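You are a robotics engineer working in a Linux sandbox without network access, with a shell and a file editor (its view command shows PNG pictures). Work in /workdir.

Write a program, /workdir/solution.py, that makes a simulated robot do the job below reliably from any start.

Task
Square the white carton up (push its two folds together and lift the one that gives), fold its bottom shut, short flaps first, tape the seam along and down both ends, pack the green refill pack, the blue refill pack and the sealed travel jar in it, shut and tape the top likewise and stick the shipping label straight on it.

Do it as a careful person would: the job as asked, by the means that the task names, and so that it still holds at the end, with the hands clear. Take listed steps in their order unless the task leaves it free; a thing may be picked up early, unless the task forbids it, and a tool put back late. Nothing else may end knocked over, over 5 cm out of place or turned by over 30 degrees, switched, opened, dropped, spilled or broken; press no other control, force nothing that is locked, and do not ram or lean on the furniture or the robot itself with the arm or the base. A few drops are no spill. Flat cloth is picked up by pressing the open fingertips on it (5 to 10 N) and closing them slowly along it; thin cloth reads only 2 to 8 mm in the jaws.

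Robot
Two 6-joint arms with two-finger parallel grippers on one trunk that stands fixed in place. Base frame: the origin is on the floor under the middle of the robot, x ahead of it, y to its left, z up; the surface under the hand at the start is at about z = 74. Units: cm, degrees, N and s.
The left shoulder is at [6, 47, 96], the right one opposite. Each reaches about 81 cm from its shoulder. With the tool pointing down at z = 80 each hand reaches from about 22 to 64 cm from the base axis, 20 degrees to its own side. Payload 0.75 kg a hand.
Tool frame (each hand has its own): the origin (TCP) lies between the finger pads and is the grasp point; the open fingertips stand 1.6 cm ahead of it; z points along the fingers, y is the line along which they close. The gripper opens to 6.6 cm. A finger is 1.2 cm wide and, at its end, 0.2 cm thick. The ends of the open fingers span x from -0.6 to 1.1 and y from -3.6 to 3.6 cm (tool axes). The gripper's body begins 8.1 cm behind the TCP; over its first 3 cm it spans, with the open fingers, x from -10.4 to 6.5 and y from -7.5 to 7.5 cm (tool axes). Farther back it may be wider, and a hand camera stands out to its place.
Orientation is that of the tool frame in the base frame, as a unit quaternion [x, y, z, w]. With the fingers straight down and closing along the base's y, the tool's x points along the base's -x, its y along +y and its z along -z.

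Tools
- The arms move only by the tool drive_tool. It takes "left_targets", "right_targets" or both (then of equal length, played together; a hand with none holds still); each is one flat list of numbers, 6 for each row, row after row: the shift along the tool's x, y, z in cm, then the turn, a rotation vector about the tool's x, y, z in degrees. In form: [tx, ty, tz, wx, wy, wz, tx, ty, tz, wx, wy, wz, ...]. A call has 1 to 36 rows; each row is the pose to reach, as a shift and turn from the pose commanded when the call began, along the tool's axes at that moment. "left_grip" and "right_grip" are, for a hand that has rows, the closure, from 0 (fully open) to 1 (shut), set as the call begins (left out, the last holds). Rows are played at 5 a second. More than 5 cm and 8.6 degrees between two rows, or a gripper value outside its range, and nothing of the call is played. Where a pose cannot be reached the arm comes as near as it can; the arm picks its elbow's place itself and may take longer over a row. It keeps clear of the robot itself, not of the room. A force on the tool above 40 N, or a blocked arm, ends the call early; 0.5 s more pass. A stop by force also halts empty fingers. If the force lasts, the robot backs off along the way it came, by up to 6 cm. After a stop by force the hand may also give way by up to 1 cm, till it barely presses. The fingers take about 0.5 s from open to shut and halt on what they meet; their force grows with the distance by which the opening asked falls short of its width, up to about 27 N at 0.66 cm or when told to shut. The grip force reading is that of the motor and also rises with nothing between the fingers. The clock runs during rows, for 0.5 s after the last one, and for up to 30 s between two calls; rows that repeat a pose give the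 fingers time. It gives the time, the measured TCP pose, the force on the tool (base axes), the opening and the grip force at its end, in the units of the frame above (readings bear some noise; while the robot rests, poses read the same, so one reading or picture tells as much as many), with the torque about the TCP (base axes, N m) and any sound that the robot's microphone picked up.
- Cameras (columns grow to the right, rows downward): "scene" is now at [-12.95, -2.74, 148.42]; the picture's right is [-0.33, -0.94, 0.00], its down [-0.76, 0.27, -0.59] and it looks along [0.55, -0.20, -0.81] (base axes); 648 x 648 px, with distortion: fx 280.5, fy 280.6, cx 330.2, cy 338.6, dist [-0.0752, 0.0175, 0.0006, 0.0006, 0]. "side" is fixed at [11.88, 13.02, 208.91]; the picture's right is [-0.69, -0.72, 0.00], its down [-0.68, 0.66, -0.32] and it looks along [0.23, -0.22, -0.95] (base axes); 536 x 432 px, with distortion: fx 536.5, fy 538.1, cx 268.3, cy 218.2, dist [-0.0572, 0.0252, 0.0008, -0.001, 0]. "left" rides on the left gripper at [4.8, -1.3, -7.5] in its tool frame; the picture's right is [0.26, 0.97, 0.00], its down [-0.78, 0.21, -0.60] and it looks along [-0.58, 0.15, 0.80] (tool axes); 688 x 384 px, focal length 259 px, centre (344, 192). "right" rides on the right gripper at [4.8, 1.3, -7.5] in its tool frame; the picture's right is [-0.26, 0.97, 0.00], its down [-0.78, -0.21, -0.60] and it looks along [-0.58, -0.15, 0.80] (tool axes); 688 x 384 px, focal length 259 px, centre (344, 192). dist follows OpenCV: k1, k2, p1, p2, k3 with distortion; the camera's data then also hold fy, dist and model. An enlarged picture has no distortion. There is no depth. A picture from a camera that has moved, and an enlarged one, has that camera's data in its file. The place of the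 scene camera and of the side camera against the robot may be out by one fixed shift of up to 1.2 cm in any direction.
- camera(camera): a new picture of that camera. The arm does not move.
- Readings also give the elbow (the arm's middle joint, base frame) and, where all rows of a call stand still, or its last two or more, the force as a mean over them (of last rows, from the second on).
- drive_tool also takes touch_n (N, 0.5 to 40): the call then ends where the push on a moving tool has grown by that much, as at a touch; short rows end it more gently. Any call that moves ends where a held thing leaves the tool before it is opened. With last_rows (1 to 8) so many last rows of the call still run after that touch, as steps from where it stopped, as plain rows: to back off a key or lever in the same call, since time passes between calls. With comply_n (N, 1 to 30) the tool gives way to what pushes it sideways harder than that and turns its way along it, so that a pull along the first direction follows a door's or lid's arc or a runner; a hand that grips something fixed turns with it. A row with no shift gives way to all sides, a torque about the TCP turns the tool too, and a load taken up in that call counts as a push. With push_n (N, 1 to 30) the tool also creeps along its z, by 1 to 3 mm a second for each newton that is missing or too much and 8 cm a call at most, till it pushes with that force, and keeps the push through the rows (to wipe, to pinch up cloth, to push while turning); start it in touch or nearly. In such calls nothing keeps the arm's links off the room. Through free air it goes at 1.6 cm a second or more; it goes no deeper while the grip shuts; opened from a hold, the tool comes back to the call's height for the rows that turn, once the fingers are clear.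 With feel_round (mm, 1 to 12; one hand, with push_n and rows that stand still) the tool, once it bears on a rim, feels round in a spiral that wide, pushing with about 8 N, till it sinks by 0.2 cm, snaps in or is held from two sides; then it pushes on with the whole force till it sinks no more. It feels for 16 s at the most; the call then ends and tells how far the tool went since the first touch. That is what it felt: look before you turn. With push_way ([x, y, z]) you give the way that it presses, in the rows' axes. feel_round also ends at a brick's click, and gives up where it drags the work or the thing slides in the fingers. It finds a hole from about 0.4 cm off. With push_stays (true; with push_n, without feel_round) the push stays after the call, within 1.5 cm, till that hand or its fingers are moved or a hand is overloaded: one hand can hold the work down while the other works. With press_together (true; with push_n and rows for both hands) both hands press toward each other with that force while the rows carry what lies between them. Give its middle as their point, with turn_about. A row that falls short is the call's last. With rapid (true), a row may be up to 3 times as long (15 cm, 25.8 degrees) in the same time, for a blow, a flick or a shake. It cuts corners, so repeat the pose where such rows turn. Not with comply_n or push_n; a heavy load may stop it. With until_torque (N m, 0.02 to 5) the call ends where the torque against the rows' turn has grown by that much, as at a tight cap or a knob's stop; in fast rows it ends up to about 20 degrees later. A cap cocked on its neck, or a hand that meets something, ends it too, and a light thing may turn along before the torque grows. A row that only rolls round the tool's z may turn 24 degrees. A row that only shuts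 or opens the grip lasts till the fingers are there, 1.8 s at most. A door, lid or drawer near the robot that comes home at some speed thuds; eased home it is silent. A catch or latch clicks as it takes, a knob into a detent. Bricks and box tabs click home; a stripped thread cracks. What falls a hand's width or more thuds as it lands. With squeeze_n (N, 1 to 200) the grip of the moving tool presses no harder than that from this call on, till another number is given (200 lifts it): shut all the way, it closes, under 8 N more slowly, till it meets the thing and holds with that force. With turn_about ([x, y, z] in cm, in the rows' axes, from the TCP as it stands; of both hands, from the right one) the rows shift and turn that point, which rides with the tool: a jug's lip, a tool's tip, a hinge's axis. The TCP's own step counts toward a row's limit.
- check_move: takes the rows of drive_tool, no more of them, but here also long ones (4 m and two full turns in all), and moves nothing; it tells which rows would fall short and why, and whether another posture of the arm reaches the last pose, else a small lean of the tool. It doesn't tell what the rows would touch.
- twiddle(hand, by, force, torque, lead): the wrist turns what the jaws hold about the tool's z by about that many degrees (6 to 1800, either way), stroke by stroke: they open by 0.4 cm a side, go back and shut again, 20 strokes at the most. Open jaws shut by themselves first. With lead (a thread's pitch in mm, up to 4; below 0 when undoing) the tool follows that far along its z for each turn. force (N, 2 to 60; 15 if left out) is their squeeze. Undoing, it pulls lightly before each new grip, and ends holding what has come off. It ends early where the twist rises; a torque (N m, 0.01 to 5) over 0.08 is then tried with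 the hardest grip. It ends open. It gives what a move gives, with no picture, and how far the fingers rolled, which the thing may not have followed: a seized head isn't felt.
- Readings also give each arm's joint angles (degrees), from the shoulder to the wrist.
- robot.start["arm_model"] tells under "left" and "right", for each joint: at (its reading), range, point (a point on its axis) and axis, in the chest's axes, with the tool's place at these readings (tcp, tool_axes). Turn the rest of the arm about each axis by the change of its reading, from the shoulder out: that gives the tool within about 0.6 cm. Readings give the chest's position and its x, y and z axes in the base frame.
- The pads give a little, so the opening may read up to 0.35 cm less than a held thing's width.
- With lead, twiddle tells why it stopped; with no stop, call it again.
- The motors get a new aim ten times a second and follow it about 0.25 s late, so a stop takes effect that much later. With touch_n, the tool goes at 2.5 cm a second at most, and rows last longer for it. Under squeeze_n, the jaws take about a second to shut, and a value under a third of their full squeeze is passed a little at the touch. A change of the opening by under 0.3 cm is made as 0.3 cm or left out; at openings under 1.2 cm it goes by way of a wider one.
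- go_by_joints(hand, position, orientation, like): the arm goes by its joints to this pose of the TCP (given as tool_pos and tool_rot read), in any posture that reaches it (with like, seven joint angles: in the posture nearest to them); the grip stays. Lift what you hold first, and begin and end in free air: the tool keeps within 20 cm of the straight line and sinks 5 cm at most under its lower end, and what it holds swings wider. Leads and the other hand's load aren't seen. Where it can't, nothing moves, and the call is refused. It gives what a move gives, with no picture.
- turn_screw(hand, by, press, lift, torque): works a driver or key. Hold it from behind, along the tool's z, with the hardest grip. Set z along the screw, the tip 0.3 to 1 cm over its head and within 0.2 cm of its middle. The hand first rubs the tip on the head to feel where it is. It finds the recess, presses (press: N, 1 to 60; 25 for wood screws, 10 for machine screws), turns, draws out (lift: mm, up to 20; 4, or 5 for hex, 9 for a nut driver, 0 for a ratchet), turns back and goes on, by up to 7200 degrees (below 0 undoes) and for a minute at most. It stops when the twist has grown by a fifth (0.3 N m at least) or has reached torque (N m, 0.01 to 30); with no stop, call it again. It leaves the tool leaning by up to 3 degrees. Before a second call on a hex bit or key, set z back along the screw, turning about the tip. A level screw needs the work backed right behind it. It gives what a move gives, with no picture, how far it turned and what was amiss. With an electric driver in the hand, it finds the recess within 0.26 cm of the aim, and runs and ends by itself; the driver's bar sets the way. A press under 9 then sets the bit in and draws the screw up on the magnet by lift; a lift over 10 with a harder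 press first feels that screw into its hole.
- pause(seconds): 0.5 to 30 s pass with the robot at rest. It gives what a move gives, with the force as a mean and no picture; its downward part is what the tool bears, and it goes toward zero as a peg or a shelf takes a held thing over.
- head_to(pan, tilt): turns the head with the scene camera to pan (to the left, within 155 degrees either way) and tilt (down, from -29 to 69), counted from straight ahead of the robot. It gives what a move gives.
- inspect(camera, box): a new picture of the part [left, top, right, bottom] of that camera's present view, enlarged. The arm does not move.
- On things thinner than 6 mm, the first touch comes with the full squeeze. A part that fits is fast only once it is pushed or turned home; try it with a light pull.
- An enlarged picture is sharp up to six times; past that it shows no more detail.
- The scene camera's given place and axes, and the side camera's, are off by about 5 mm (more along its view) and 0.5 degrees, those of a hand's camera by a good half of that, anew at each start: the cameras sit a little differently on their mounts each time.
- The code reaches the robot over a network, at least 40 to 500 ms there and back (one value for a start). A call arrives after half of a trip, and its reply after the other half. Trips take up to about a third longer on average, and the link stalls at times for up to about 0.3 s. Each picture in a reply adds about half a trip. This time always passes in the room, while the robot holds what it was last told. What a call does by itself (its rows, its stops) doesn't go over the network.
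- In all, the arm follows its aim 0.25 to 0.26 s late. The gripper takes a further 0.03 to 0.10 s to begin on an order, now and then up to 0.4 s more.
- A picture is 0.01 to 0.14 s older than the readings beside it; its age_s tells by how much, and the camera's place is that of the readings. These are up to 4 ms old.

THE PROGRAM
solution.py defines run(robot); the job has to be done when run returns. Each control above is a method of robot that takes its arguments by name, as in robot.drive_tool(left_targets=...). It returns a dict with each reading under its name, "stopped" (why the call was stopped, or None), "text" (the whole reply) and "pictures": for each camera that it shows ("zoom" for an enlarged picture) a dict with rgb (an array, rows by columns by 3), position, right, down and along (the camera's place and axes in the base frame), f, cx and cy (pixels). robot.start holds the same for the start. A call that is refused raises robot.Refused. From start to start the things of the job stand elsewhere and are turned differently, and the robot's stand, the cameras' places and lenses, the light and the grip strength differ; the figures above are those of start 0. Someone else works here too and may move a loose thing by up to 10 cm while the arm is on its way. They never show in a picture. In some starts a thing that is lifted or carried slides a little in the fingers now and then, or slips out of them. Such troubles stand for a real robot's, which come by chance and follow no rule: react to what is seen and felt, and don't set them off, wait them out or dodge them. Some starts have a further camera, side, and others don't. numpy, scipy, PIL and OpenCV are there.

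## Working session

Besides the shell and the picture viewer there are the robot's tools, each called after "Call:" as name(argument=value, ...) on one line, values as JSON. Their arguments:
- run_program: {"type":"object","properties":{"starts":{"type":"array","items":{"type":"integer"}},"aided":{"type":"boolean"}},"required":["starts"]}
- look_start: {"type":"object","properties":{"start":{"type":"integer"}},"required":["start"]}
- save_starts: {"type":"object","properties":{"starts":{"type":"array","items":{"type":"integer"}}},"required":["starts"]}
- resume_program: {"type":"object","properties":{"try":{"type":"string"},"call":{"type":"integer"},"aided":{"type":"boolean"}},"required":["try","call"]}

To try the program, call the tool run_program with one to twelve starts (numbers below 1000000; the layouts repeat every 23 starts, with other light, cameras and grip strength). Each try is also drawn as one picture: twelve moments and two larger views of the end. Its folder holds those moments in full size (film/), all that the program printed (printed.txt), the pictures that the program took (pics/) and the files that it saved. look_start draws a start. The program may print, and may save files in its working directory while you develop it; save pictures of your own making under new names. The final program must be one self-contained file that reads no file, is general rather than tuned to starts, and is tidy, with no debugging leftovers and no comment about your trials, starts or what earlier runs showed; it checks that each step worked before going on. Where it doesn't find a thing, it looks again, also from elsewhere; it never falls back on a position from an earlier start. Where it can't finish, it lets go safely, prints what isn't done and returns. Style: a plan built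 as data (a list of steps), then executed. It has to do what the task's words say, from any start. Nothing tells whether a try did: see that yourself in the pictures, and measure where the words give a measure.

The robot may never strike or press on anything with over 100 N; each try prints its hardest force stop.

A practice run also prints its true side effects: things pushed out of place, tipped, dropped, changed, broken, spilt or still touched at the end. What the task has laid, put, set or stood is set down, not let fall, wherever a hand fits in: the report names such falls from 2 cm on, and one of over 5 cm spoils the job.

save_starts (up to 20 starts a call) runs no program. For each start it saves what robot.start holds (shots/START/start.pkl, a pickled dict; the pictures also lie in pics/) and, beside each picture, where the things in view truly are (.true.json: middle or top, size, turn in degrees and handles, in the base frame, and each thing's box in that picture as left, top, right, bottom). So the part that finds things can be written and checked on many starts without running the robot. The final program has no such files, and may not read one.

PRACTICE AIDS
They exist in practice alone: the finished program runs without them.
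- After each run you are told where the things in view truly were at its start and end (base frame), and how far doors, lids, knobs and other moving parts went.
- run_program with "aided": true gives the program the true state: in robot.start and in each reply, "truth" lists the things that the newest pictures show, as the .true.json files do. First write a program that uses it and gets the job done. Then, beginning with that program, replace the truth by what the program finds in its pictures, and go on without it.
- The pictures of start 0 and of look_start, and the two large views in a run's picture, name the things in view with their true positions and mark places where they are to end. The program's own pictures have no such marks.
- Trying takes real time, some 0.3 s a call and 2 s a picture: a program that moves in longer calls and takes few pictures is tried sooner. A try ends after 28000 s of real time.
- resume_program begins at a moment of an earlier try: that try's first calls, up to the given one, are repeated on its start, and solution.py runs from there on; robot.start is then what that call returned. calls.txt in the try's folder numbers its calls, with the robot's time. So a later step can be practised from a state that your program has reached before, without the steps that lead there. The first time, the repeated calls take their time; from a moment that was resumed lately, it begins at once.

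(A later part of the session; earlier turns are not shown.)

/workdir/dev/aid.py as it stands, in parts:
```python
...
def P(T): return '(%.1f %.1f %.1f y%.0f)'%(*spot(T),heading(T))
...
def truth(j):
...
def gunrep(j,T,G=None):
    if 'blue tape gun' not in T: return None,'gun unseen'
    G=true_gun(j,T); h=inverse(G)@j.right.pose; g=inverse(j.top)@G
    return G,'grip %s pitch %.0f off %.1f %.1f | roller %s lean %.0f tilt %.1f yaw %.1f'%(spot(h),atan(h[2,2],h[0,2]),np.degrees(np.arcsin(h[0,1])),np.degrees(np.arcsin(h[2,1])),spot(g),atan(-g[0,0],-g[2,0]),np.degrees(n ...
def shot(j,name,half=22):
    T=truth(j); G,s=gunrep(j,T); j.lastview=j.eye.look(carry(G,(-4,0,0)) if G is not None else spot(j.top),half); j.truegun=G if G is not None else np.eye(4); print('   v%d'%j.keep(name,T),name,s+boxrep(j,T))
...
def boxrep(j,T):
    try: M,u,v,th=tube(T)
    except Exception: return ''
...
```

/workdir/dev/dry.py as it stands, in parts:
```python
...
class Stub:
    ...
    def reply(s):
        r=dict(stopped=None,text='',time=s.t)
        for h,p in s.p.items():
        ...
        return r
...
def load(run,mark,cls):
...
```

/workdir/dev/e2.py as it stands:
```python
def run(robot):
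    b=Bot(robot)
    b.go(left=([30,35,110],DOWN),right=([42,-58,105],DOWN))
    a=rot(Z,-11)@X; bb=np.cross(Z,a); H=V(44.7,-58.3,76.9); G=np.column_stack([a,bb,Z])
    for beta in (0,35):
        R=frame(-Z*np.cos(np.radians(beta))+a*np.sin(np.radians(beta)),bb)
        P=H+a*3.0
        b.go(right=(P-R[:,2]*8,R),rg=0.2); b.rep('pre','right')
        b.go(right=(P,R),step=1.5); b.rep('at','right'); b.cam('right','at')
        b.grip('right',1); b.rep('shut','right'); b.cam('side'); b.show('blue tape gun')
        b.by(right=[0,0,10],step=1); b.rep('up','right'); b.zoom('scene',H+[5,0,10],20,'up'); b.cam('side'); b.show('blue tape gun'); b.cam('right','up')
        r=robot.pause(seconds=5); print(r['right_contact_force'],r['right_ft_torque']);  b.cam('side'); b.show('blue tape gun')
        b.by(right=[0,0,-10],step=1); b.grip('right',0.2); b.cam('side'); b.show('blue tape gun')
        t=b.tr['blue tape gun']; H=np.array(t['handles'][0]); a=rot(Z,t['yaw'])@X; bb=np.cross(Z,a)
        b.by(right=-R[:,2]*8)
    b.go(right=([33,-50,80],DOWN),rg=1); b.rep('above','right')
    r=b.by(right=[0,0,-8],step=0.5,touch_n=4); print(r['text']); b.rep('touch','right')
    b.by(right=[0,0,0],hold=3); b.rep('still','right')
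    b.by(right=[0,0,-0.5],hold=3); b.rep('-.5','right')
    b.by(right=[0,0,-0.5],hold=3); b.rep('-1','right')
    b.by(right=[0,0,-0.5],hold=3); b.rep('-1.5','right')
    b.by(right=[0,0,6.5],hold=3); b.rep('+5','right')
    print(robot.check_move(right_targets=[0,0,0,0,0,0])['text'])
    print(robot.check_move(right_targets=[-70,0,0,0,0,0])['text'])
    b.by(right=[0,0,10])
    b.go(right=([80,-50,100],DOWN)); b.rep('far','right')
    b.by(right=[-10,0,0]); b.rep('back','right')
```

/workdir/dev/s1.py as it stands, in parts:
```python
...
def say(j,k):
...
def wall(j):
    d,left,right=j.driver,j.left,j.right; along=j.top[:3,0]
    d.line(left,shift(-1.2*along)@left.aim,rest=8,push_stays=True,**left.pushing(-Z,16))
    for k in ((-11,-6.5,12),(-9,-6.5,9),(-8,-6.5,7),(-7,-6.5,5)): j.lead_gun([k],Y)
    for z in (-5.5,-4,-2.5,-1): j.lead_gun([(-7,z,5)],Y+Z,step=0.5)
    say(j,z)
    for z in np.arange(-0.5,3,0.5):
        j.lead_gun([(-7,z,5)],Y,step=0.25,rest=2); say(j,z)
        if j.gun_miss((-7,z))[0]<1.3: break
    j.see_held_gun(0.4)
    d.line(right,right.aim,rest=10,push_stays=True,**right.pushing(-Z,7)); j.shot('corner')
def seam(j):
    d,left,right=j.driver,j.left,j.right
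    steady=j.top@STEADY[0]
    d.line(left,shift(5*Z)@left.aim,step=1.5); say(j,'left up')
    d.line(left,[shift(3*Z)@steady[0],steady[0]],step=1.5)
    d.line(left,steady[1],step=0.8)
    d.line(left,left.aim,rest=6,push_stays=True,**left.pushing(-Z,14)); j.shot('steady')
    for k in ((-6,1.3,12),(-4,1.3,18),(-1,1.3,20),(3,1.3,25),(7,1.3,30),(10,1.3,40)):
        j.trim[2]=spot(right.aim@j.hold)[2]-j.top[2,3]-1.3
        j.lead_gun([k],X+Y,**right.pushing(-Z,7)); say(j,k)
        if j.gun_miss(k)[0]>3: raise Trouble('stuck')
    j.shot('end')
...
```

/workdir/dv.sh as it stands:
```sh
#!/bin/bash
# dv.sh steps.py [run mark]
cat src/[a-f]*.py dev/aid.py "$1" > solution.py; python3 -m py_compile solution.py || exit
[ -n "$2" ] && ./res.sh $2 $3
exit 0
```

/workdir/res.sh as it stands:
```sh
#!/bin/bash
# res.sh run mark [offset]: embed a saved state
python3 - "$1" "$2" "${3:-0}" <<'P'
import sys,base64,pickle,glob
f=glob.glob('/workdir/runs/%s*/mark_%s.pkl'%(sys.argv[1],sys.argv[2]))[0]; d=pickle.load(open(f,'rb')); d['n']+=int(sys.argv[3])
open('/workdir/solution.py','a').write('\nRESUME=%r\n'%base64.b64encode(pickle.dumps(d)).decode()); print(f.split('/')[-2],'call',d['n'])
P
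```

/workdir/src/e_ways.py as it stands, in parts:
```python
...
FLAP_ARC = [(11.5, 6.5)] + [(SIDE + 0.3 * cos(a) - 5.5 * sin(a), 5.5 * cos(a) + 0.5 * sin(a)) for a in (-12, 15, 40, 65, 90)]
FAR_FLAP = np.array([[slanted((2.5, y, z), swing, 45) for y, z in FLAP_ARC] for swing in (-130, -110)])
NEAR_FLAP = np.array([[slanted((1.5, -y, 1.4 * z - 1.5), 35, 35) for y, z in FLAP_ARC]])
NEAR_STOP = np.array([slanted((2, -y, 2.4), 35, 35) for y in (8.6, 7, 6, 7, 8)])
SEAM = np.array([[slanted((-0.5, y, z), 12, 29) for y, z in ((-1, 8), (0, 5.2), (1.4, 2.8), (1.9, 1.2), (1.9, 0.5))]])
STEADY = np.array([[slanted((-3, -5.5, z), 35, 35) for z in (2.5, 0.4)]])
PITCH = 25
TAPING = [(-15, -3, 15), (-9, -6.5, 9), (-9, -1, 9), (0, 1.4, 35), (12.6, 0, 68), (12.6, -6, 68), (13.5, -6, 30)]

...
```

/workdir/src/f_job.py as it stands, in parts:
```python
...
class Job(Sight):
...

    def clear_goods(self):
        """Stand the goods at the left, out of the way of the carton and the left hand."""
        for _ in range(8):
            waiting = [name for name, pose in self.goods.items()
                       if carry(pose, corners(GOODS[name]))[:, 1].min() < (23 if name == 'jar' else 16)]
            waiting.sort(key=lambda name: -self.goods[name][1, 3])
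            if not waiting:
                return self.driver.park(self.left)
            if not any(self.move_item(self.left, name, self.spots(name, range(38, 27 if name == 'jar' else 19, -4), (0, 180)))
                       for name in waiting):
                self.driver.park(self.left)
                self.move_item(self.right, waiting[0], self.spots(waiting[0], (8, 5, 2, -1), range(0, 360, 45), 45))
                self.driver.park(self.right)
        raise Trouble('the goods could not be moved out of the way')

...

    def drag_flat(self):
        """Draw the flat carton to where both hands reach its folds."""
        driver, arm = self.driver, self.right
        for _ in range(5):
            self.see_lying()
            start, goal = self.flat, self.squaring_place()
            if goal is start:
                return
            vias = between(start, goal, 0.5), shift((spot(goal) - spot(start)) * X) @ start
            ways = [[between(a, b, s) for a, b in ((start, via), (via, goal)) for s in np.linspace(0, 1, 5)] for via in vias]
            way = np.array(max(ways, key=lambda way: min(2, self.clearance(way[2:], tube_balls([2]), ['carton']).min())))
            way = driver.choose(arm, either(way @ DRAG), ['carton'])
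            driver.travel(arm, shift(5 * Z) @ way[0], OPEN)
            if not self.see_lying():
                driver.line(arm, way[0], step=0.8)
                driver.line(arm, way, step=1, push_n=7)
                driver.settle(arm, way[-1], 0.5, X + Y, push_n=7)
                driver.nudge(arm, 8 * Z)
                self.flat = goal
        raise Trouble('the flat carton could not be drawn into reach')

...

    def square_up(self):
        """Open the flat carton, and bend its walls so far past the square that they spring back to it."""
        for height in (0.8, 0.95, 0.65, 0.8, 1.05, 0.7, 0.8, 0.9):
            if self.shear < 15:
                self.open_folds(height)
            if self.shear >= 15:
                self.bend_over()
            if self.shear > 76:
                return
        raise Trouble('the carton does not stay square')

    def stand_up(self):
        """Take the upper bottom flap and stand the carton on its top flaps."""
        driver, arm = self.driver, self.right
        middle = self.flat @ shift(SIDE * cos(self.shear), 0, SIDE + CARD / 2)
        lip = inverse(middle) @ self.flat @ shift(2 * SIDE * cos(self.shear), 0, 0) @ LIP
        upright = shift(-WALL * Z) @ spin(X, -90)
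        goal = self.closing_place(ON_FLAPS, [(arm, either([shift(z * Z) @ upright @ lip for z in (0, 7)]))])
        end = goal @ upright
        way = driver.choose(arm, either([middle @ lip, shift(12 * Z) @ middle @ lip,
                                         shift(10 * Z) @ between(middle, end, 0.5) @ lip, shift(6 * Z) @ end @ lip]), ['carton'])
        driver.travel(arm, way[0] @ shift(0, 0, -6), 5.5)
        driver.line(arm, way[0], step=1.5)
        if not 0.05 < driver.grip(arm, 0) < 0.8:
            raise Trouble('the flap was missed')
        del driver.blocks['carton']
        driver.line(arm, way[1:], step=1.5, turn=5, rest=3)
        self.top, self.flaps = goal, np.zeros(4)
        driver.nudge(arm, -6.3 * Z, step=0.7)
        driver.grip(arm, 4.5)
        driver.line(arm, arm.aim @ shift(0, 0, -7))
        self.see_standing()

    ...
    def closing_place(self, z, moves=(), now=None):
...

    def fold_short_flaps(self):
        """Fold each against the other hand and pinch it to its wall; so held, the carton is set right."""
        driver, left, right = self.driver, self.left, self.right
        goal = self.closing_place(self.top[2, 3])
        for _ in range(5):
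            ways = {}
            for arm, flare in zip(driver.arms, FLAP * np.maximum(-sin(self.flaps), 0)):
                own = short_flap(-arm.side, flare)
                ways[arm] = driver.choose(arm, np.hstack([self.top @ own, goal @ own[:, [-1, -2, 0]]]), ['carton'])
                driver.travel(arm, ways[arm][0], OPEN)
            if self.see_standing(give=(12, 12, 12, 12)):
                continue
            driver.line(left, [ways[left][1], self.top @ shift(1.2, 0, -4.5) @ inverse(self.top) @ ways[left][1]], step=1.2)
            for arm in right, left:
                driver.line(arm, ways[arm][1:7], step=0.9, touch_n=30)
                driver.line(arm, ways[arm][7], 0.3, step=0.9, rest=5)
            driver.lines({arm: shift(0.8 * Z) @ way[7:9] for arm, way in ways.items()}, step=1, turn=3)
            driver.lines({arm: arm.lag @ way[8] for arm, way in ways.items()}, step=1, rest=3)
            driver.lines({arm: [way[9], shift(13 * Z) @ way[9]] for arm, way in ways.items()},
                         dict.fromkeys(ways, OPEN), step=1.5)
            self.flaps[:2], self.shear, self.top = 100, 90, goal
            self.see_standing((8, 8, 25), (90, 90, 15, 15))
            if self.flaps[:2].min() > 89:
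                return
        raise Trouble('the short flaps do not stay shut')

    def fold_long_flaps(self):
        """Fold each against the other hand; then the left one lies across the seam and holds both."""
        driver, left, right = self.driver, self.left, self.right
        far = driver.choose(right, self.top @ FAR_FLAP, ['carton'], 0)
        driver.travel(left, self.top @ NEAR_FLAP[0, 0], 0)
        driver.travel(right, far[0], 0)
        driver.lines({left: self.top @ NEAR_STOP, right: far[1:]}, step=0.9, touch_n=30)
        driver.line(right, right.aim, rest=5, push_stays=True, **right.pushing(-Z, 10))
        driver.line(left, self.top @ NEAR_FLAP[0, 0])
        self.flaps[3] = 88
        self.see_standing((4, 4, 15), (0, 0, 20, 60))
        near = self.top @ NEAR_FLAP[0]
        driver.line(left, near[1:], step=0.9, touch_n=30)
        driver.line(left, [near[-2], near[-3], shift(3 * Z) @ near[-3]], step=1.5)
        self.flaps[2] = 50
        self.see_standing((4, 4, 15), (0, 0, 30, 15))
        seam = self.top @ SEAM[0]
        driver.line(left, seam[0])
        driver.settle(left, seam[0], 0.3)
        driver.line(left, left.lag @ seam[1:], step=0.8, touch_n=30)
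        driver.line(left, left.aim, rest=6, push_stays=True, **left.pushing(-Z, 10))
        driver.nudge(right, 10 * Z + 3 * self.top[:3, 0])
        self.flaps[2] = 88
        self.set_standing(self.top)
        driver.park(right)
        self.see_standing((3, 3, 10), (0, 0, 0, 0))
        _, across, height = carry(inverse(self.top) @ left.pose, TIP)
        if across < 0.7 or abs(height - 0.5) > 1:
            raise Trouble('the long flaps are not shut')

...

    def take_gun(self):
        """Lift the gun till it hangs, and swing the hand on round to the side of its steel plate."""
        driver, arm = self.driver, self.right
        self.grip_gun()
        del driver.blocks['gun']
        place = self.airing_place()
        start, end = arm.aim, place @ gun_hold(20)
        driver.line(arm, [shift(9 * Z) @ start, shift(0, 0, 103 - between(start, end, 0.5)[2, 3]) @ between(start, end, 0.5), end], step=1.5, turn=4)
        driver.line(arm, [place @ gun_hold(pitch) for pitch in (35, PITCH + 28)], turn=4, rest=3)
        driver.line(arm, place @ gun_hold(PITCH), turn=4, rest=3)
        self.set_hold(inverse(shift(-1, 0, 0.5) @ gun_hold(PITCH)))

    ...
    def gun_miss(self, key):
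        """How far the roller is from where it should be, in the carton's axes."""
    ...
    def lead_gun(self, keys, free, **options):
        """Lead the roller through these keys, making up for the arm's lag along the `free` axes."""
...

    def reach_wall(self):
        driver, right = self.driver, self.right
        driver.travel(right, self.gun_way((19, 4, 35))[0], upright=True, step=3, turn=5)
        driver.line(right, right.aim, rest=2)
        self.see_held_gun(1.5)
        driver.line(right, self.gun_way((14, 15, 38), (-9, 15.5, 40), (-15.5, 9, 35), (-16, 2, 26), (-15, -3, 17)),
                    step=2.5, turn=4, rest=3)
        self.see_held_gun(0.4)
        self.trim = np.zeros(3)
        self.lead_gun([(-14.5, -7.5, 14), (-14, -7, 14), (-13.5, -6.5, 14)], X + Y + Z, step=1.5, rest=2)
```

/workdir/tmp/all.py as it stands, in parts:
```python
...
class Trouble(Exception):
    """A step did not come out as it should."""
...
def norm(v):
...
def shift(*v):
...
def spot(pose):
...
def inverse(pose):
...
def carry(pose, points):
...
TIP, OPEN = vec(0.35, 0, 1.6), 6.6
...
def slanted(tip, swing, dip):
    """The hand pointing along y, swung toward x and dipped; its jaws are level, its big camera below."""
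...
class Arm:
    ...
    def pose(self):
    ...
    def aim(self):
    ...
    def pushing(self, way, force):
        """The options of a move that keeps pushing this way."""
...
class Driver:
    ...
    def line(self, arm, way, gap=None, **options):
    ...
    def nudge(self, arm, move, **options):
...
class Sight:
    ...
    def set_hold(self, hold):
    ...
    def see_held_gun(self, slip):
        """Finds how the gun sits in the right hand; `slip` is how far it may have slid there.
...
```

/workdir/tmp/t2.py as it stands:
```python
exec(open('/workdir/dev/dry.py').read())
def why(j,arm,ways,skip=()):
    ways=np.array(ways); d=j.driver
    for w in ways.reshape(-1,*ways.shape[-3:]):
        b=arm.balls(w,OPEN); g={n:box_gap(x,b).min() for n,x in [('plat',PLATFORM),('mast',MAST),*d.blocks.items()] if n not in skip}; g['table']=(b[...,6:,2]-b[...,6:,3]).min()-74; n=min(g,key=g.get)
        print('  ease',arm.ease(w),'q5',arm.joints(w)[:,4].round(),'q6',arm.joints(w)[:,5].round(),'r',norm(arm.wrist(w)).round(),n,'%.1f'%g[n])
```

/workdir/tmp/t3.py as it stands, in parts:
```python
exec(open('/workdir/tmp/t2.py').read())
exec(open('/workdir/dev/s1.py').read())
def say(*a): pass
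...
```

Call:
resume_program(try="runs/106_start12", call=244, aided=true)

```text
start 12: the program ran to its end; ended at 539 s after 12 calls; force stops 0; side effects: order box back bottom is still touched; order gun is still touched; order box front bottom is still touched; picture: runs/107_start12/film.png
truly, at the start (base frame, cm): white carton middle [40.0, -12.5, 74.2], turned -90.0 degrees; refill pack middle [26.2, 9.2, 76.0], turned 78.0 degrees; white carton inside top [34.5, -12.5, 81.8], turned -90.0 degrees; refill pack middle [37.0, 10.0, 76.0], turned -93.0 degrees; sealed travel jar middle [27.2, 27.3, 79.1], turned 106.0 degrees; shipping label middle [50.0, 14.0, 81.5], turned -90.0 degrees; white carton left bottom flap middle [30.5, -9.0, 74.8], turned to 0.0 degrees (shut 90.0, open 0.0); white carton left wall middle [40.0, -9.0, 74.8], turned to 2.0 degrees (shut 90.0, open 0.0); white carton front bottom flap middle [30.1, -12.5, 74.2], turned to 0.0 degrees (shut 90.0, open 0.0); white carton left top flap middle [49.5, -9.0, 74.8], turned to 0.0 degrees (shut 90.0, open 0.0); white carton front top flap middle [49.9, -12.5, 74.2], turned to 0.0 degrees (shut 90.0, open 0.0); white carton back bottom flap middle [30.1, -27.5, 75.1], turned to 0.0 degrees (shut 90.0, open 0.0); white carton back wall middle [40.0, -27.5, 75.1], turned to 178.0 degrees (shut 90.0, open 0.0); white carton back top flap middle [49.9, -27.5, 75.1], turned to 0.0 degrees (shut 90.0, open 0.0); label feeder middle [52.6, 14.0, 77.7], turned -90.0 degrees
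truly, at the end (base frame, cm): white carton middle [22.8, -12.0, 87.4], turned -95.0 degrees; refill pack middle [60.8, 37.8, 76.0], turned 0.0 degrees; white carton inside top [30.3, -12.6, 93.0], turned -95.0 degrees; refill pack middle [43.3, 37.7, 76.0], turned -179.0 degrees; sealed travel jar middle [27.2, 27.3, 79.1], turned 106.0 degrees; shipping label middle [50.0, 14.0, 81.5], turned -90.0 degrees; white carton back bottom flap middle [34.2, -13.0, 93.6], turned to 91.2 degrees (shut 90.0, open 0.0); white carton left bottom flap middle [30.9, -5.2, 92.4], turned to 102.0 degrees (shut 90.0, open 0.0); white carton front bottom flap middle [26.5, -12.3, 93.8], turned to 86.4 degrees (shut 90.0, open 0.0); white carton back wall middle [38.1, -13.3, 87.6], turned to 90.5 degrees (shut 90.0, open 0.0); white carton right bottom flap middle [29.8, -20.1, 92.2], turned to 104.9 degrees (shut 90.0, open 0.0); white carton left wall middle [31.3, -1.5, 87.5], turned to 89.5 degrees (shut 90.0, open 0.0); blue tape gun middle [31.2, 1.3, 106.9], turned 79.0 degrees; white carton right wall middle [29.5, -23.8, 87.5], turned to 89.5 degrees (shut 90.0, open 0.0); white carton left top flap middle [31.4, -1.6, 78.0], turned to 1.1 degrees (shut 90.0, open 0.0); white carton front top flap middle [23.8, -12.1, 77.7], turned to 14.0 degrees (shut 90.0, open 0.0)
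truly, parts that move: white carton left bottom flap turns from 90 (shut) to 0 (open) degrees: 0 at the start, 0 to 102.1 on the way, 102 at the end; white carton left wall turns from 90 (shut) to 0 (open) degrees: 2 at the start, 2 to 89.5 on the way, 89.5 at the end; white carton front bottom flap turns from 90 (shut) to 0 (open) degrees: 0 at the start, 0 to 86.4 on the way, 86.4 at the end; white carton left top flap turns from 90 (shut) to 0 (open) degrees: 0 at the start, 0 to 1.1 on the way, 1.1 at the end; white carton front top flap turns from 90 (shut) to 0 (open) degrees: 0 at the start, 0 to 16 on the way, 14 at the end; white carton back bottom flap turns from 90 (shut) to 0 (open) degrees: 0 at the start, 0 to 91.2 on the way, 91.2 at the end; white carton back wall turns from 90 (shut) to 0 (open) degrees: 178 at the start, 90.5 to 178 on the way, 90.5 at the end; white carton back top flap turns from 90 (shut) to 0 (open) degrees: 0 at the start, -4.5 to 0 on the way, -2.7 at the end
   [250 drive_tool]  ['heard: rip']
   [252 drive_tool]  ['heard: rip']
   [253 drive_tool]  ['heard: rip']
-1 fk [-8.8  0.  -1. ] [-24.3   3.7  -0. ] pitch 20 off 6.1 -0.5 | roller [-11.9   0.7  -1.5] lean 14 t 1.0 y 1.7 || box [-0.   0.8 -0.2] y0 t1 bbf=91 fbf=86 1.47
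TROUBLE wall the right arm cannot reach far enough
   at l tip [ 34.8 -12.   94.4] err [ 0.8 -0.6  0.4] F [ 0.6 -0.4 16.2] w 0.0 ease 4.4
   at r tip [ 30.8  -2.8 115.1] err [-0.6  0.7 -0.5] F [ -5.3  -6.9 -12.9] w 2.28 ease -1.1
```

```bash
cd /workdir && python3 - <<'EOF'
s=open('dev/s1.py').read()
s=s.replace("for z in (-5.5,-4,-2.5,-1): j.lead_gun([(-7,z,5)],Y+Z,step=0.5)","for z,l in ((-5.5,6),(-4,9),(-2.5,13),(-1,17)): j.lead_gun([(-7,z,l)],Y+Z,step=0.5)")
s=s.replace("j.lead_gun([(-7,z,5)],Y,step=0.25,rest=2)","j.lead_gun([(-7,z,17)],Y,step=0.25,rest=2)")
s=s.replace("((-6,1.3,12),(-4,1.3,18),(-1,1.3,20),(3,1.3,25)","((-6,1.3,20),(-4,1.3,22),(-1,1.3,25),(3,1.3,27)")
open('dev/s1.py','w').write(s)
EOF
./dv.sh dev/s1.py 106 9
```

```text
106_start12 call 244
```

Call:
resume_program(try="runs/106_start12", call=244, aided=true)

```text
start 12: the program ran to its end; ended at 587 s after 57 calls; force stops 0; side effects: order gun is still touched; picture: runs/108_start12/film.png
truly, at the start (base frame, cm): white carton middle [40.0, -12.5, 74.2], turned -90.0 degrees; refill pack middle [26.2, 9.2, 76.0], turned 78.0 degrees; white carton inside top [34.5, -12.5, 81.8], turned -90.0 degrees; refill pack middle [37.0, 10.0, 76.0], turned -93.0 degrees; sealed travel jar middle [27.2, 27.3, 79.1], turned 106.0 degrees; shipping label middle [50.0, 14.0, 81.5], turned -90.0 degrees; white carton left bottom flap middle [30.5, -9.0, 74.8], turned to 0.0 degrees (shut 90.0, open 0.0); white carton left wall middle [40.0, -9.0, 74.8], turned to 2.0 degrees (shut 90.0, open 0.0); white carton front bottom flap middle [30.1, -12.5, 74.2], turned to 0.0 degrees (shut 90.0, open 0.0); white carton left top flap middle [49.5, -9.0, 74.8], turned to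 0.0 degrees (shut 90.0, open 0.0); white carton front top flap middle [49.9, -12.5, 74.2], turned to 0.0 degrees (shut 90.0, open 0.0); white carton back bottom flap middle [30.1, -27.5, 75.1], turned to 0.0 degrees (shut 90.0, open 0.0); white carton back wall middle [40.0, -27.5, 75.1], turned to 178.0 degrees (shut 90.0, open 0.0); white carton back top flap middle [49.9, -27.5, 75.1], turned to 0.0 degrees (shut 90.0, open 0.0); label feeder middle [52.6, 14.0, 77.7], turned -90.0 degrees
truly, at the end (base frame, cm): white carton middle [19.6, -44.2, 87.6], turned -90.0 degrees; refill pack middle [60.8, 37.8, 76.0], turned 0.0 degrees; refill pack middle [43.3, 37.7, 76.0], turned -179.0 degrees; sealed travel jar middle [27.2, 27.3, 79.1], turned 106.0 degrees; shipping label middle [50.0, 14.0, 81.5], turned -90.0 degrees; white carton left bottom flap middle [27.3, -36.8, 92.6], turned to 101.4 degrees (shut 90.0, open 0.0); white carton left wall middle [27.3, -33.1, 87.6], turned to 89.4 degrees (shut 90.0, open 0.0); white carton back bottom flap middle [31.1, -44.4, 93.6], turned to 90.9 degrees (shut 90.0, open 0.0); white carton front bottom flap middle [23.4, -44.2, 93.9], turned to 87.5 degrees (shut 90.0, open 0.0); blue tape gun middle [28.7, -27.2, 89.8], turned 86.0 degrees; white carton back wall middle [34.9, -44.4, 87.6], turned to 90.6 degrees (shut 90.0, open 0.0); white carton right bottom flap middle [27.2, -51.8, 92.4], turned to 104.3 degrees (shut 90.0, open 0.0); white carton left top flap middle [27.3, -33.2, 78.1], turned to 1.0 degrees (shut 90.0, open 0.0); white carton front top flap middle [20.0, -44.2, 77.8], turned to 5.9 degrees (shut 90.0, open 0.0); white carton right top flap middle [27.2, -55.5, 78.1], turned to -0.0 degrees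 (shut 90.0, open 0.0); label feeder middle [52.6, 14.0, 77.7], turned -90.0 degrees
truly, parts that move: white carton left bottom flap turns from 90 (shut) to 0 (open) degrees: 0 at the start, 0 to 102 on the way, 101.4 at the end; white carton left wall turns from 90 (shut) to 0 (open) degrees: 2 at the start, 2 to 89.5 on the way, 89.4 at the end; white carton front bottom flap turns from 90 (shut) to 0 (open) degrees: 0 at the start, 0 to 87.8 on the way, 87.5 at the end; white carton left top flap turns from 90 (shut) to 0 (open) degrees: 0 at the start, 0 to 1.1 on the way, 1 at the end; white carton front top flap turns from 90 (shut) to 0 (open) degrees: 0 at the start, 0 to 15.5 on the way, 5.9 at the end; white carton back bottom flap turns from 90 (shut) to 0 (open) degrees: 0 at the start, 0 to 91.2 on the way, 90.9 at the end; white carton back wall turns from 90 (shut) to 0 (open) degrees: 178 at the start, 90.5 to 178 on the way, 90.6 at the end; white carton back top flap turns from 90 (shut) to 0 (open) degrees: 0 at the start, 0 to 0 on the way, 0 at the end
] pitch 20 off 7.0 0.0 | roller [-12.1   0.8  -0.6] lean 25 t 0.8 y 1.4 || box [-0.   0.8 -0.1] y0 t1 bbf=91 fbf=87 1.22
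0.0 fk [-8.6 -0.1 -0.1] [-24.4   3.7  -0.1] pitch 20 off 6.3 1.4 | roller [-11.8   0.5  -0. ] lean 25 t 1.0 y 0.1 || box [-0.   0.8 -0.1] y0 t1 bbf=91 fbf=87 1.29
0.5 fk [-8.2  0.1  0.7] [-24.5   3.7  -0.1] pitch 20 off 6.2 1.7 | roller [-11.5   1.    0.8] lean 25 t 1.8 y 0.1 || box [-0.   0.8 -0.1] y0 t1 bbf=91 fbf=87 0.88
   v25 held q 0.83 err [ 0.1 -0.4 -0. ] grip [-24.4   3.6  -0.1] pitch 20 off 5.9 1.9 | roller [-11.3   1.    0.9] lean 24 tilt 2.0 yaw -0.1
   [268 drive_tool]  ['heard: rip']
   v26 corner grip [-24.5   3.7  -0.1] pitch 20 off 6.4 1.9 | roller [-12.1   1.   -0.4] lean 26 tilt 2.0 yaw -0.3 || box [-0.   0.9 -0.1] y0 t1 bbf=91 fbf=87
#10 wall done: call 271 t=553 cpu 2 margin 2.4
left up fk [-11.6   0.8  -0.9] [-24.6   3.8  -0. ] pitch 20 off 6.3 1.2 | roller [-12.    1.1  -1.1] lean 26 t 2.0 y 0.8 || box [ 0.   1.3 -0.1] y0 t1 bbf=91 fbf=87 0.61
   [275 drive_tool]  ['heard: snap']
   v27 steady grip [-24.6   3.6  -0. ] pitch 20 off -1.6 -1.5 | roller [-7.2  1.3 -3.4] lean 15 tilt 1.8 yaw 1.3 || box [ 9. -1. -0.] y2 t0 bbf=91 fbf=87
(-6, 1.3, 20) fk [-5.9  0.5 -4.5] [-24.6   3.6  -0. ] pitch 20 off -1.4 -2.2 | roller [-3.1  0.5 -5. ] lean 11 t -1.0 y 2.7 || box [ 9. -1. -0.] y2 t0 bbf=91 fbf=87 -0.49
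(-4, 1.3, 22) fk [-4.4  0.2 -5.8] [-24.6   3.5  -0.1] pitch 20 off -1.6 -1.2 | roller [-1.5  0.4 -6.5] lean 13 t -0.9 y 1.9 || box [10.4 -0.8 -0. ] y0 t0 bbf=91 fbf=87 -0.45
(-1, 1.3, 25) fk [-0.9  0.  -8.2] [-24.5   3.6  -0.1] pitch 20 off -1.4 -0.2 | roller [ 1.9  0.1 -9. ] lean 16 t -0.8 y 0.9 || box [14.5 -0.9 -0. ] y2 t0 bbf=91 fbf=87 -0.48
(3, 1.3, 27) fk [  3.   -0.1 -10.8] [-24.6   3.5   0. ] pitch 20 off -1.8 -1.7 | roller [  5.8  -0.  -11.8] lean 19 t -1.1 y 2.2 || box [19.6 -0.2 -0. ] y-1 t0 bbf=90 fbf=87 -0.5
(7, 1.3, 30) fk [  7.1  -0.  -13.4] [-24.6   3.6  -0.1] pitch 20 off -1.6 0.5 | roller [  9.9   0.1 -14.5] lean 22 t -0.9 y 0.0 || box [24.7  0.2 -0. ] y2 t0 bbf=90 fbf=87 -0.5
(10, 1.3, 40) fk [  9.5   0.  -16.9] [-24.6   3.6  -0.1] pitch 20 off -0.9 -1.0 | roller [ 11.8   0.1 -18.4] lean 33 t -0.9 y 0.7 || box [31.8  0.2 -0. ] y4 t0 bbf=90 fbf=87 -0.32
   v28 end grip [-24.6   3.6  -0.1] pitch 20 off -1.3 -1.0 | roller [ 11.9   0.1 -18.5] lean 32 tilt -0.9 yaw 0.7 || box [31.8  0.2 -0. ] y4 t0 bbf=90 fbf=87
#11 seam done: call 301 t=585 cpu 1 margin 2.4
#12 finish done: call 301 t=585 cpu 0 margin 2.4
```

```bash
cd /workdir && python3 - <<'EOF'
s=open('dev/s1.py').read()
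a=s.index("    say(j,z)\n    for z in np"); b=s.index("    d.line(right,right.aim,rest=10")
s=s[:a]+"""    j.lead_gun([(-7,0,18),(-7,0.8,18)],Y+Z,step=0.4); say(j,z)
    for z in (1.3,1.7,2.1,2.5):
        j.lead_gun([(-6.5,z,18)],Y,step=0.25,rest=3); say(j,z)
        j.see_held_gun(0.4)
        if j.gun_miss((0,0))[0]<10.3: break
"""+s[b:]
s=s.replace("if j.gun_miss(k)[0]>3: raise","if norm(j.gun_miss(k))>3: raise")
open('dev/s1.py','w').write(s)
EOF
./dv.sh dev/s1.py 106 9
```

```text
106_start12 call 244
```

Call:
resume_program(try="runs/106_start12", call=244, aided=true)

```text
start 12: the program ran to its end; ended at 592 s after 59 calls; force stops 0; side effects: order box front bottom is still touched; order gun is still touched; picture: runs/109_start12/film.png
truly, at the start (base frame, cm): white carton middle [40.0, -12.5, 74.2], turned -90.0 degrees; refill pack middle [26.2, 9.2, 76.0], turned 78.0 degrees; white carton inside top [34.5, -12.5, 81.8], turned -90.0 degrees; refill pack middle [37.0, 10.0, 76.0], turned -93.0 degrees; sealed travel jar middle [27.2, 27.3, 79.1], turned 106.0 degrees; shipping label middle [50.0, 14.0, 81.5], turned -90.0 degrees; white carton left bottom flap middle [30.5, -9.0, 74.8], turned to 0.0 degrees (shut 90.0, open 0.0); white carton left wall middle [40.0, -9.0, 74.8], turned to 2.0 degrees (shut 90.0, open 0.0); white carton front bottom flap middle [30.1, -12.5, 74.2], turned to 0.0 degrees (shut 90.0, open 0.0); white carton left top flap middle [49.5, -9.0, 74.8], turned to 0.0 degrees (shut 90.0, open 0.0); white carton front top flap middle [49.9, -12.5, 74.2], turned to 0.0 degrees (shut 90.0, open 0.0); white carton back bottom flap middle [30.1, -27.5, 75.1], turned to 0.0 degrees (shut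 90.0, open 0.0); white carton back wall middle [40.0, -27.5, 75.1], turned to 178.0 degrees (shut 90.0, open 0.0); white carton back top flap middle [49.9, -27.5, 75.1], turned to 0.0 degrees (shut 90.0, open 0.0); label feeder middle [52.6, 14.0, 77.7], turned -90.0 degrees
truly, at the end (base frame, cm): white carton middle [22.3, -12.0, 87.4], turned -94.0 degrees; refill pack middle [60.8, 37.8, 76.0], turned 0.0 degrees; white carton inside top [29.9, -12.6, 93.0], turned -94.0 degrees; refill pack middle [43.3, 37.7, 76.0], turned -179.0 degrees; sealed travel jar middle [27.2, 27.3, 79.1], turned 106.0 degrees; shipping label middle [50.0, 14.0, 81.5], turned -90.0 degrees; white carton front bottom flap middle [26.1, -12.3, 93.4], turned to 91.3 degrees (shut 90.0, open 0.0); white carton left bottom flap middle [30.5, -5.1, 92.1], turned to 106.3 degrees (shut 90.0, open 0.0); white carton back bottom flap middle [33.8, -12.9, 93.5], turned to 91.2 degrees (shut 90.0, open 0.0); white carton left wall middle [30.9, -1.5, 87.5], turned to 89.6 degrees (shut 90.0, open 0.0); white carton right bottom flap middle [29.4, -20.1, 92.2], turned to 105.0 degrees (shut 90.0, open 0.0); blue tape gun middle [28.7, -27.7, 108.9], turned 81.0 degrees; white carton back wall middle [37.7, -13.2, 87.6], turned to 90.4 degrees (shut 90.0, open 0.0); white carton right wall middle [29.1, -23.8, 87.5], turned to 89.6 degrees (shut 90.0, open 0.0); white carton front top flap middle [23.5, -12.1, 77.6], turned to 15.6 degrees (shut 90.0, open 0.0); white carton right top flap middle [29.3, -23.8, 78.0], turned to -0.0 degrees (shut 90.0, open 0.0)
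truly, parts that move: white carton left bottom flap turns from 90 (shut) to 0 (open) degrees: 0 at the start, 0 to 106.3 on the way, 106.3 at the end; white carton left wall turns from 90 (shut) to 0 (open) degrees: 2 at the start, 2 to 89.6 on the way, 89.6 at the end; white carton front bottom flap turns from 90 (shut) to 0 (open) degrees: 0 at the start, 0 to 91.3 on the way, 91.3 at the end; white carton left top flap turns from 90 (shut) to 0 (open) degrees: 0 at the start, 0 to 1.1 on the way, 1 at the end; white carton front top flap turns from 90 (shut) to 0 (open) degrees: 0 at the start, 0 to 15.6 on the way, 15.6 at the end; white carton back bottom flap turns from 90 (shut) to 0 (open) degrees: 0 at the start, 0 to 91.2 on the way, 91.2 at the end; white carton back wall turns from 90 (shut) to 0 (open) degrees: 178 at the start, 90.4 to 178 on the way, 90.4 at the end; white carton back top flap turns from 90 (shut) to 0 (open) degrees: 0 at the start, 0 to 0 on the way, 0 at the end
bf=91 fbf=87 1.21
   v25 held q 0.83 err [ 0.2  0.1 -0.3] grip [-24.4   3.7   0. ] pitch 19 off 6.3 0.2 | roller [-11.2   1.2   1.3] lean 25 tilt 1.9 yaw 2.0
1.7 fk [-8.8 -0.1  2.8] [-24.5   3.7  -0. ] pitch 16 off 8.5 3.1 | roller [-9.9  1.3  3.1] lean 23 t 2.0 y -0.1 || box [ 0.   0.8 -0.1] y0 t1 bbf=91 fbf=87 1.77
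   v26 held q 0.81 err [ 0.2 -0.3  0. ] grip [-24.5   3.7  -0. ] pitch 16 off 8.5 3.1 | roller [-9.9  1.3  3.1] lean 23 tilt 2.0 yaw -0.1
   [270 drive_tool]  ['heard: snap, rip']
   v27 corner grip [-24.6   3.6   0.1] pitch 15 off -1.1 -1.0 | roller [-4.6  2.1  1.5] lean 11 tilt 2.9 yaw 1.0 || box [ 0.   1.2 -0.1] y0 t1 bbf=91 fbf=91
#10 wall done: call 273 t=556 cpu 2 margin 2.4
   [274 drive_tool]  ['heard: rip']
left up fk [-8.5  1.6  2.1] [-24.6   3.6   0. ] pitch 15 off -0.4 -1.7 | roller [-5.   2.2  1.4] lean 13 t 3.0 y 2.1 || box [ 0.   1.2 -0.1] y0 t1 bbf=91 fbf=91 0.02
   v28 steady grip [-24.6   3.7  -0. ] pitch 17 off 1.1 -1.2 | roller [-5.8  1.5  1.4] lean 15 tilt 1.9 yaw 1.0 || box [-0.   0.8 -0.1] y0 t1 bbf=91 fbf=91
(-6, 1.3, 20) fk [-7.6  1.   1.8] [-24.5   3.7   0. ] pitch 16 off 3.6 -0.5 | roller [-5.8  1.2  1.3] lean 18 t 1.1 y 2.0 || box [-0.   0.6 -0.2] y0 t1 bbf=91 fbf=91 0.74
   [286 drive_tool]  ['heard: rip']
(-4, 1.3, 22) fk [-4.  -0.2  1.5] [-24.5   3.7  -0. ] pitch 15 off 6.1 1.0 | roller [-3.2  0.5  1.3] lean 21 t 1.2 y 1.4 || box [-0.   0.3 -0.2] y0 t1 bbf=91 fbf=91 0.18
   [289 drive_tool]  ['heard: rip']
(-1, 1.3, 25) fk [-0.8 -0.   1.5] [-24.5   3.7   0.1] pitch 15 off 6.1 -0.0 | roller [0.  0.6 1.2] lean 24 t 1.0 y 2.4 || box [-0.   0.3 -0.2] y0 t1 bbf=91 fbf=91 0.08
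   [292 drive_tool]  ['heard: rip']
(3, 1.3, 27) fk [3.1 0.  1.5] [-24.5   3.7   0.1] pitch 15 off 6.0 -1.0 | roller [3.9 0.7 1.2] lean 26 t 0.9 y 3.3 || box [-0.   0.3 -0.2] y0 t1 bbf=91 fbf=91 0.03
   [295 drive_tool]  ['heard: rip']
(7, 1.3, 30) fk [6.8 0.1 1.5] [-24.5   3.7   0.1] pitch 15 off 6.1 -0.0 | roller [7.6 0.7 1.1] lean 29 t 1.0 y 2.6 || box [-0.   0.3 -0.2] y0 t1 bbf=91 fbf=91 0.16
   [298 drive_tool]  ['heard: rip, rip']
(10, 1.3, 40) fk [10.   0.2  1.5] [-24.6   3.8   0.2] pitch 15 off 6.5 0.5 | roller [10.6  0.8  1. ] lean 39 t 1.1 y 2.3 || box [-0.   0.3 -0.2] y0 t1 bbf=91 fbf=91 0.6
   v29 end grip [-24.6   3.8   0.2] pitch 15 off 6.5 0.5 | roller [10.6  0.8  1. ] lean 39 tilt 1.1 yaw 2.3 || box [-0.   0.3 -0.2] y0 t1 bbf=91 fbf=91
#11 seam done: call 303 t=589 cpu 1 margin 2.4
#12 finish done: call 303 t=589 cpu 0 margin 2.4
```

```bash
cd /workdir && head -12 runs/109_start12/printed.txt; python3 mont.py tmp/m.png 3 520 runs/109_start12/v026_held.png runs/109_start12/v027_corner.png runs/109_start12/v029_end.png
```

```text
   [252 drive_tool]  ['heard: rip']
   [253 drive_tool]  ['heard: rip']
-1 fk [-8.2  0.2  0.9] [-24.5   3.7  -0. ] pitch 20 off 6.2 0.7 | roller [-11.4   1.1   1. ] lean 25 t 1.8 y 1.0 || box [ 0.   0.8 -0.1] y0 t1 bbf=91 fbf=87 0.96
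1.3 fk [-8.   0.1  1.1] [-24.4   3.7   0. ] pitch 19 off 6.3 0.2 | roller [-11.2   1.2   1.2] lean 25 t 1.9 y 2.0 || box [ 0.   0.8 -0.1] y0 t1 bbf=91 fbf=87 1.21
   v25 held q 0.83 err [ 0.2  0.1 -0.3] grip [-24.4   3.7   0. ] pitch 19 off 6.3 0.2 | roller [-11.2   1.2   1.3] lean 25 tilt 1.9 yaw 2.0
1.7 fk [-8.8 -0.1  2.8] [-24.5   3.7  -0. ] pitch 16 off 8.5 3.1 | roller [-9.9  1.3  3.1] lean 23 t 2.0 y -0.1 || box [ 0.   0.8 -0.1] y0 t1 bbf=91 fbf=87 1.77
   v26 held q 0.81 err [ 0.2 -0.3  0. ] grip [-24.5   3.7  -0. ] pitch 16 off 8.5 3.1 | roller [-9.9  1.3  3.1] lean 23 tilt 2.0 yaw -0.1
   [270 drive_tool]  ['heard: snap, rip']
   v27 corner grip [-24.6   3.6   0.1] pitch 15 off -1.1 -1.0 | roller [-4.6  2.1  1.5] lean 11 tilt 2.9 yaw 1.0 || box [ 0.   1.2 -0.1] y0 t1 bbf=91 fbf=91
#10 wall done: call 273 t=556 cpu 2 margin 2.4
   [274 drive_tool]  ['heard: rip']
left up fk [-8.5  1.6  2.1] [-24.6   3.6   0. ] pitch 15 off -0.4 -1.7 | roller [-5.   2.2  1.4] lean 13 t 3.0 y 2.1 || box [ 0.   1.2 -0.1] y0 t1 bbf=91 fbf=91 0.02
(1560, 520)
```

View /workdir/tmp/m.png

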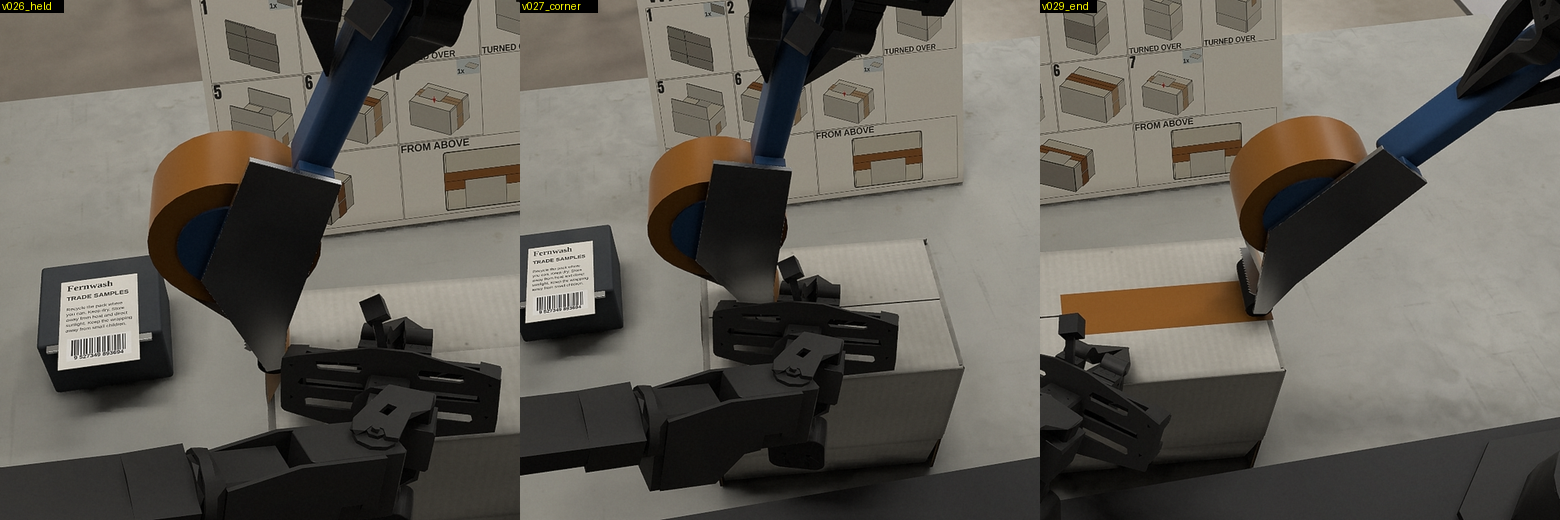

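```bash
cd /workdir && cat > tmp/t3.py <<'EOF'
exec(open('/workdir/tmp/t2.py').read())
m=pickle.load(open('/workdir/runs/109_start12/v026_held.pkl','rb'))
top=m['state']['top']; L=m['arms'][0][1]; G=m['state']['truegun']
print(P(top)); Lt=inverse(top)@L; print(Lt)
for n,p in dict(tip=TIP,railL1=(0,7.5,-7.5),railL2=(0,-7.5,-7.5),a=(2.6,7.5,-7.5),b=(-2.6,7.5,-7.5),c=(2.6,-7.5,-7.5),d=(-2.6,-7.5,-7.5),cam=(5.1,-1.3,-7.6),d405=(-8.2,0,-12.4)).items(): print(n,carry(Lt,p))
g=inverse(top)@G
for p in ((0.1,-0.2,-3.1),(-4.35,1,-3.1),(-8,1.4,-3.1),(-10.3,0.85,-2.5)): print(p,carry(g,p))
EOF
python3 tmp/t3.py; ls runs/109_start12/film runs/109_start12/pics | head -40
```

```text
(29.6 -12.6 93.7 y-95)
[[ 0.1  1.   0.2 -0.3]
 [ 0.4 -0.2  0.9  1.9]
 [ 0.9  0.  -0.4  1. ]
 [ 0.   0.   0.   1. ]]
tip [0.1 3.4 0.6]
railL1 [ 5.2 -6.5  4.4]
railL2 [-9.3 -2.8  4.2]
a [ 5.4 -5.4  6.8]
b [ 5.  -7.6  2.1]
c [-9.1 -1.7  6.5]
d [-9.6 -3.9  1.8]
cam [-2.9 -2.2  8.9]
d405 [ -3.9 -12.4  -0.9]
(0.1, -0.2, -3.1) [-9.7 -1.8  2.8]
(-4.35, 1, -3.1) [-9.1 -1.9  7.4]
(-8, 1.4, -3.1) [-8.1 -2.1 10.9]
(-10.3, 0.85, -2.5) [-6.7 -1.5 12.8]
runs/109_start12/film:
00_522s.png
01_542s.png
02_547s.png
03_551s.png
04_557s.png
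05_560s.png
06_572s.png
07_575s.png
08_582s.png
09_585s.png
10_590s.png
11_592s.png

runs/109_start12/pics:
307_scene.json
307_scene.png
308_side.json
308_side.png
310_scene.json
310_scene.png
311_side.json
311_side.png
312_zoom.json
312_zoom.png
313_scene.json
313_scene.png
314_side.json
314_side.png
316_scene.json
316_scene.png
317_side.json
317_side.png
318_zoom.json
318_zoom.png
319_scene.json
319_scene.png
320_side.json
320_side.png
322_scene.json
```

```bash
cd /workdir && python3 - <<'EOF'
s=open('src/e_ways.py').read()
s=s.replace("slanted((2.5, y, z), swing, 45)","slanted((7, y, z), swing, 45)")
s=s.replace("slanted((1.5, -y, 1.4 * z - 1.5), 35, 35)","slanted((3, -y, 1.4 * z - 1.5), 35, 35)")
s=s.replace("slanted((2, -y, 2.4), 35, 35)","slanted((6, -y, 2.4), 35, 35)")
s=s.replace("slanted((-0.5, y, z), 12, 29) for y, z in ((-1, 8), (0, 5.2), (1.4, 2.8), (1.9, 1.2), (1.9, 0.5))","slanted((3.5, y, z), 26, 29) for y, z in ((-1, 8), (0, 5.2), (1.2, 2.8), (1.5, 1.2), (1.5, 0.5))")
s=s.replace("TAPING = [(-15, -3, 15), (-9, -6.5, 9), (-9, -1, 9), (0, 1.4, 35)","TAPING = [(-15, -3, 15), (-9, -6.5, 9), (-9, 0, 18), (0, 1.4, 27)")
open('src/e_ways.py','w').write(s)
s=open('src/f_job.py').read()
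s=s.replace("driver.line(left, left.aim, rest=6, push_stays=True, **left.pushing(-Z, 10))\n        driver.nudge(right, 10","driver.line(left, left.aim, rest=8, push_stays=True, **left.pushing(-Z, 16))\n        driver.nudge(right, 10")
open('src/f_job.py','w').write(s)
EOF
cat > dev/s1.py <<'EOF'
STEPS=[('survey',),('clear_goods',),('drag_flat',),('square_up',),('stand_up',),('fold_short_flaps',),('fold_long_flaps',),('take_gun',),('reach_wall',),('wall',),('seam',),('finish',)]
def say(j,k):
    T=truth(j); print(k,'fk',spot(inverse(j.top)@j.right.pose@j.hold),gunrep(j,T)[1][5:].replace(' tilt',' t').replace(' yaw',' y')+boxrep(j,T),j.driver.reply['right_ft_torque'][0])
def wall(j):
    d,left,right=j.driver,j.left,j.right; j.free=j.hold; print('left tip',carry(inverse(j.top)@left.pose,TIP))
    for k in ((-11,-6.5,12),(-9,-6.5,9),(-8,-6.5,7),(-7,-6.5,5)): j.lead_gun([k],Y)
    for z,l in ((-5.5,6),(-4,9),(-2.5,13),(-1,17),(0,18)): j.lead_gun([(-7,z,l)],Y+Z,step=0.5)
    say(j,z)
    for z in (0.7,1.2,1.6,2.0):
        j.set_hold(j.free); j.lead_gun([(-7,z,18)],Y,step=0.25,rest=3)
        j.see_held_gun(0.4)
        if j.gun_miss((0,0))[0]<10.3: break
    d.line(right,right.aim,rest=10,push_stays=True,**right.pushing(-Z,7)); say(j,'top')
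def seam(j):
    d,left,right=j.driver,j.left,j.right
    steady=j.top@STEADY[0]
    d.line(left,shift(5*Z)@left.aim,step=1.5)
    d.line(left,[shift(3*Z)@steady[0],steady[0]],step=1.5)
    d.line(left,steady[1],step=0.8)
    d.line(left,left.aim,rest=6,push_stays=True,**left.pushing(-Z,14)); j.see_held_gun(0.4)
    j.trim=spot(inverse(j.top)@right.aim@j.hold)-spot(inverse(j.top)@right.pose@j.hold)
    for k in ((-6,1.3,24),(-3,1.3,27),(1,1.3,30),(5,1.3,33),(8,1.3,38),(10.3,1.3,45)):
        j.trim[2]=spot(right.aim@j.hold)[2]-j.top[2,3]-1.3
        j.lead_gun([k],X+Y,**right.pushing(-Z,7)); say(j,k)
        if norm(j.gun_miss(k))>3.5: raise Trouble('stuck')
    j.shot('end')
def finish(j):
    d,left,right=j.driver,j.left,j.right; along=j.top[:3,0]
    j.trim*=Y; j.set_hold(j.free); j.lead_gun([(12.5,1.3,55),(13,1,68)],Y+Z,step=0.7); j.see_held_gun(0.4)
    j.trim=spot(inverse(j.top)@right.aim@j.hold)-spot(inverse(j.top)@right.pose@j.hold)
    j.lead_gun([(12.8,-0.5,68),(12.5,-0.5,68)],Y+Z); say(j,'near')
    j.lead_gun([(11,-0.5,70)],Y); say(j,'on')
    d.line(right,right.aim,rest=8,**right.pushing(-along,6)); j.see_held_gun(0.4)
    j.trim=spot(inverse(j.top)@right.aim@j.hold)-spot(inverse(j.top)@right.pose@j.hold)
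    u=spot(inverse(j.top)@right.pose@j.hold)[0]
    for z in (-1,-2.5,-4,-5.5):
        j.lead_gun([(u,z,66)],Y+Z,step=0.5); say(j,z)
    j.shot('down')
    for l in (55,45,35,25):
        j.lead_gun([(u,-5.5,l)],Y); say(j,l)
    j.lead_gun([(u+3,-5.5,25),(u+8,-2,25)],Y); j.shot('off')
EOF
cat > tmp/t3.py <<'EOF'
exec(open('/workdir/tmp/t2.py').read())
j=load('100',6,Dry); print(P(j.top))
for n,a,w in (('seam',j.left,SEAM),('near',j.left,NEAR_FLAP),('stop',j.left,NEAR_STOP),('far',j.right,FAR_FLAP)): print(n); why(j,a,j.top@w,['carton'])
print(P(j.closing_place(j.top[2,3])),j.margin)
EOF
python3 tmp/t3.py; ./dv.sh dev/s1.py 100 6
```

```text
(31.6 -12.7 93.7 y-95)
seam
  ease [2.8 3.3 3.5 3.7 3.8] q5 [53. 50. 48. 47. 46.] q6 [106. 102.  99.  97.  96.] r [56. 56. 56. 55. 55.] plat 7.8
near
  ease [5.8 6.1 5.6 5.6 5.8 6.3] q5 [52. 48. 47. 44. 41. 38.] q6 [106. 106. 109. 110. 108. 102.] r [53. 53. 53. 53. 53. 53.] plat 7.6
stop
  ease [4.1 3.8 3.7 3.8 4. ] q5 [48. 47. 47. 47. 48.] q6 [106. 108. 109. 108. 107.] r [55. 55. 55. 55. 55.] plat 10.7
far
  ease [ 7.7  8.8  9.4 10.1 11.1 11.9] q5 [95. 91. 89. 85. 82. 78.] q6 [69. 67. 67. 65. 63. 60.] r [51. 49. 47. 44. 42. 41.] leaflet 10.4
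  ease [11.9 12.8 13.3 14.  14.7 13.9] q5 [78. 75. 73. 70. 67. 64.] q6 [79. 77. 77. 75. 73. 69.] r [46. 44. 42. 40. 37. 36.] leaflet 13.7
(30.5 -13.0 93.7 y-90) 1.2571296001693426
100_start12 call 197
```

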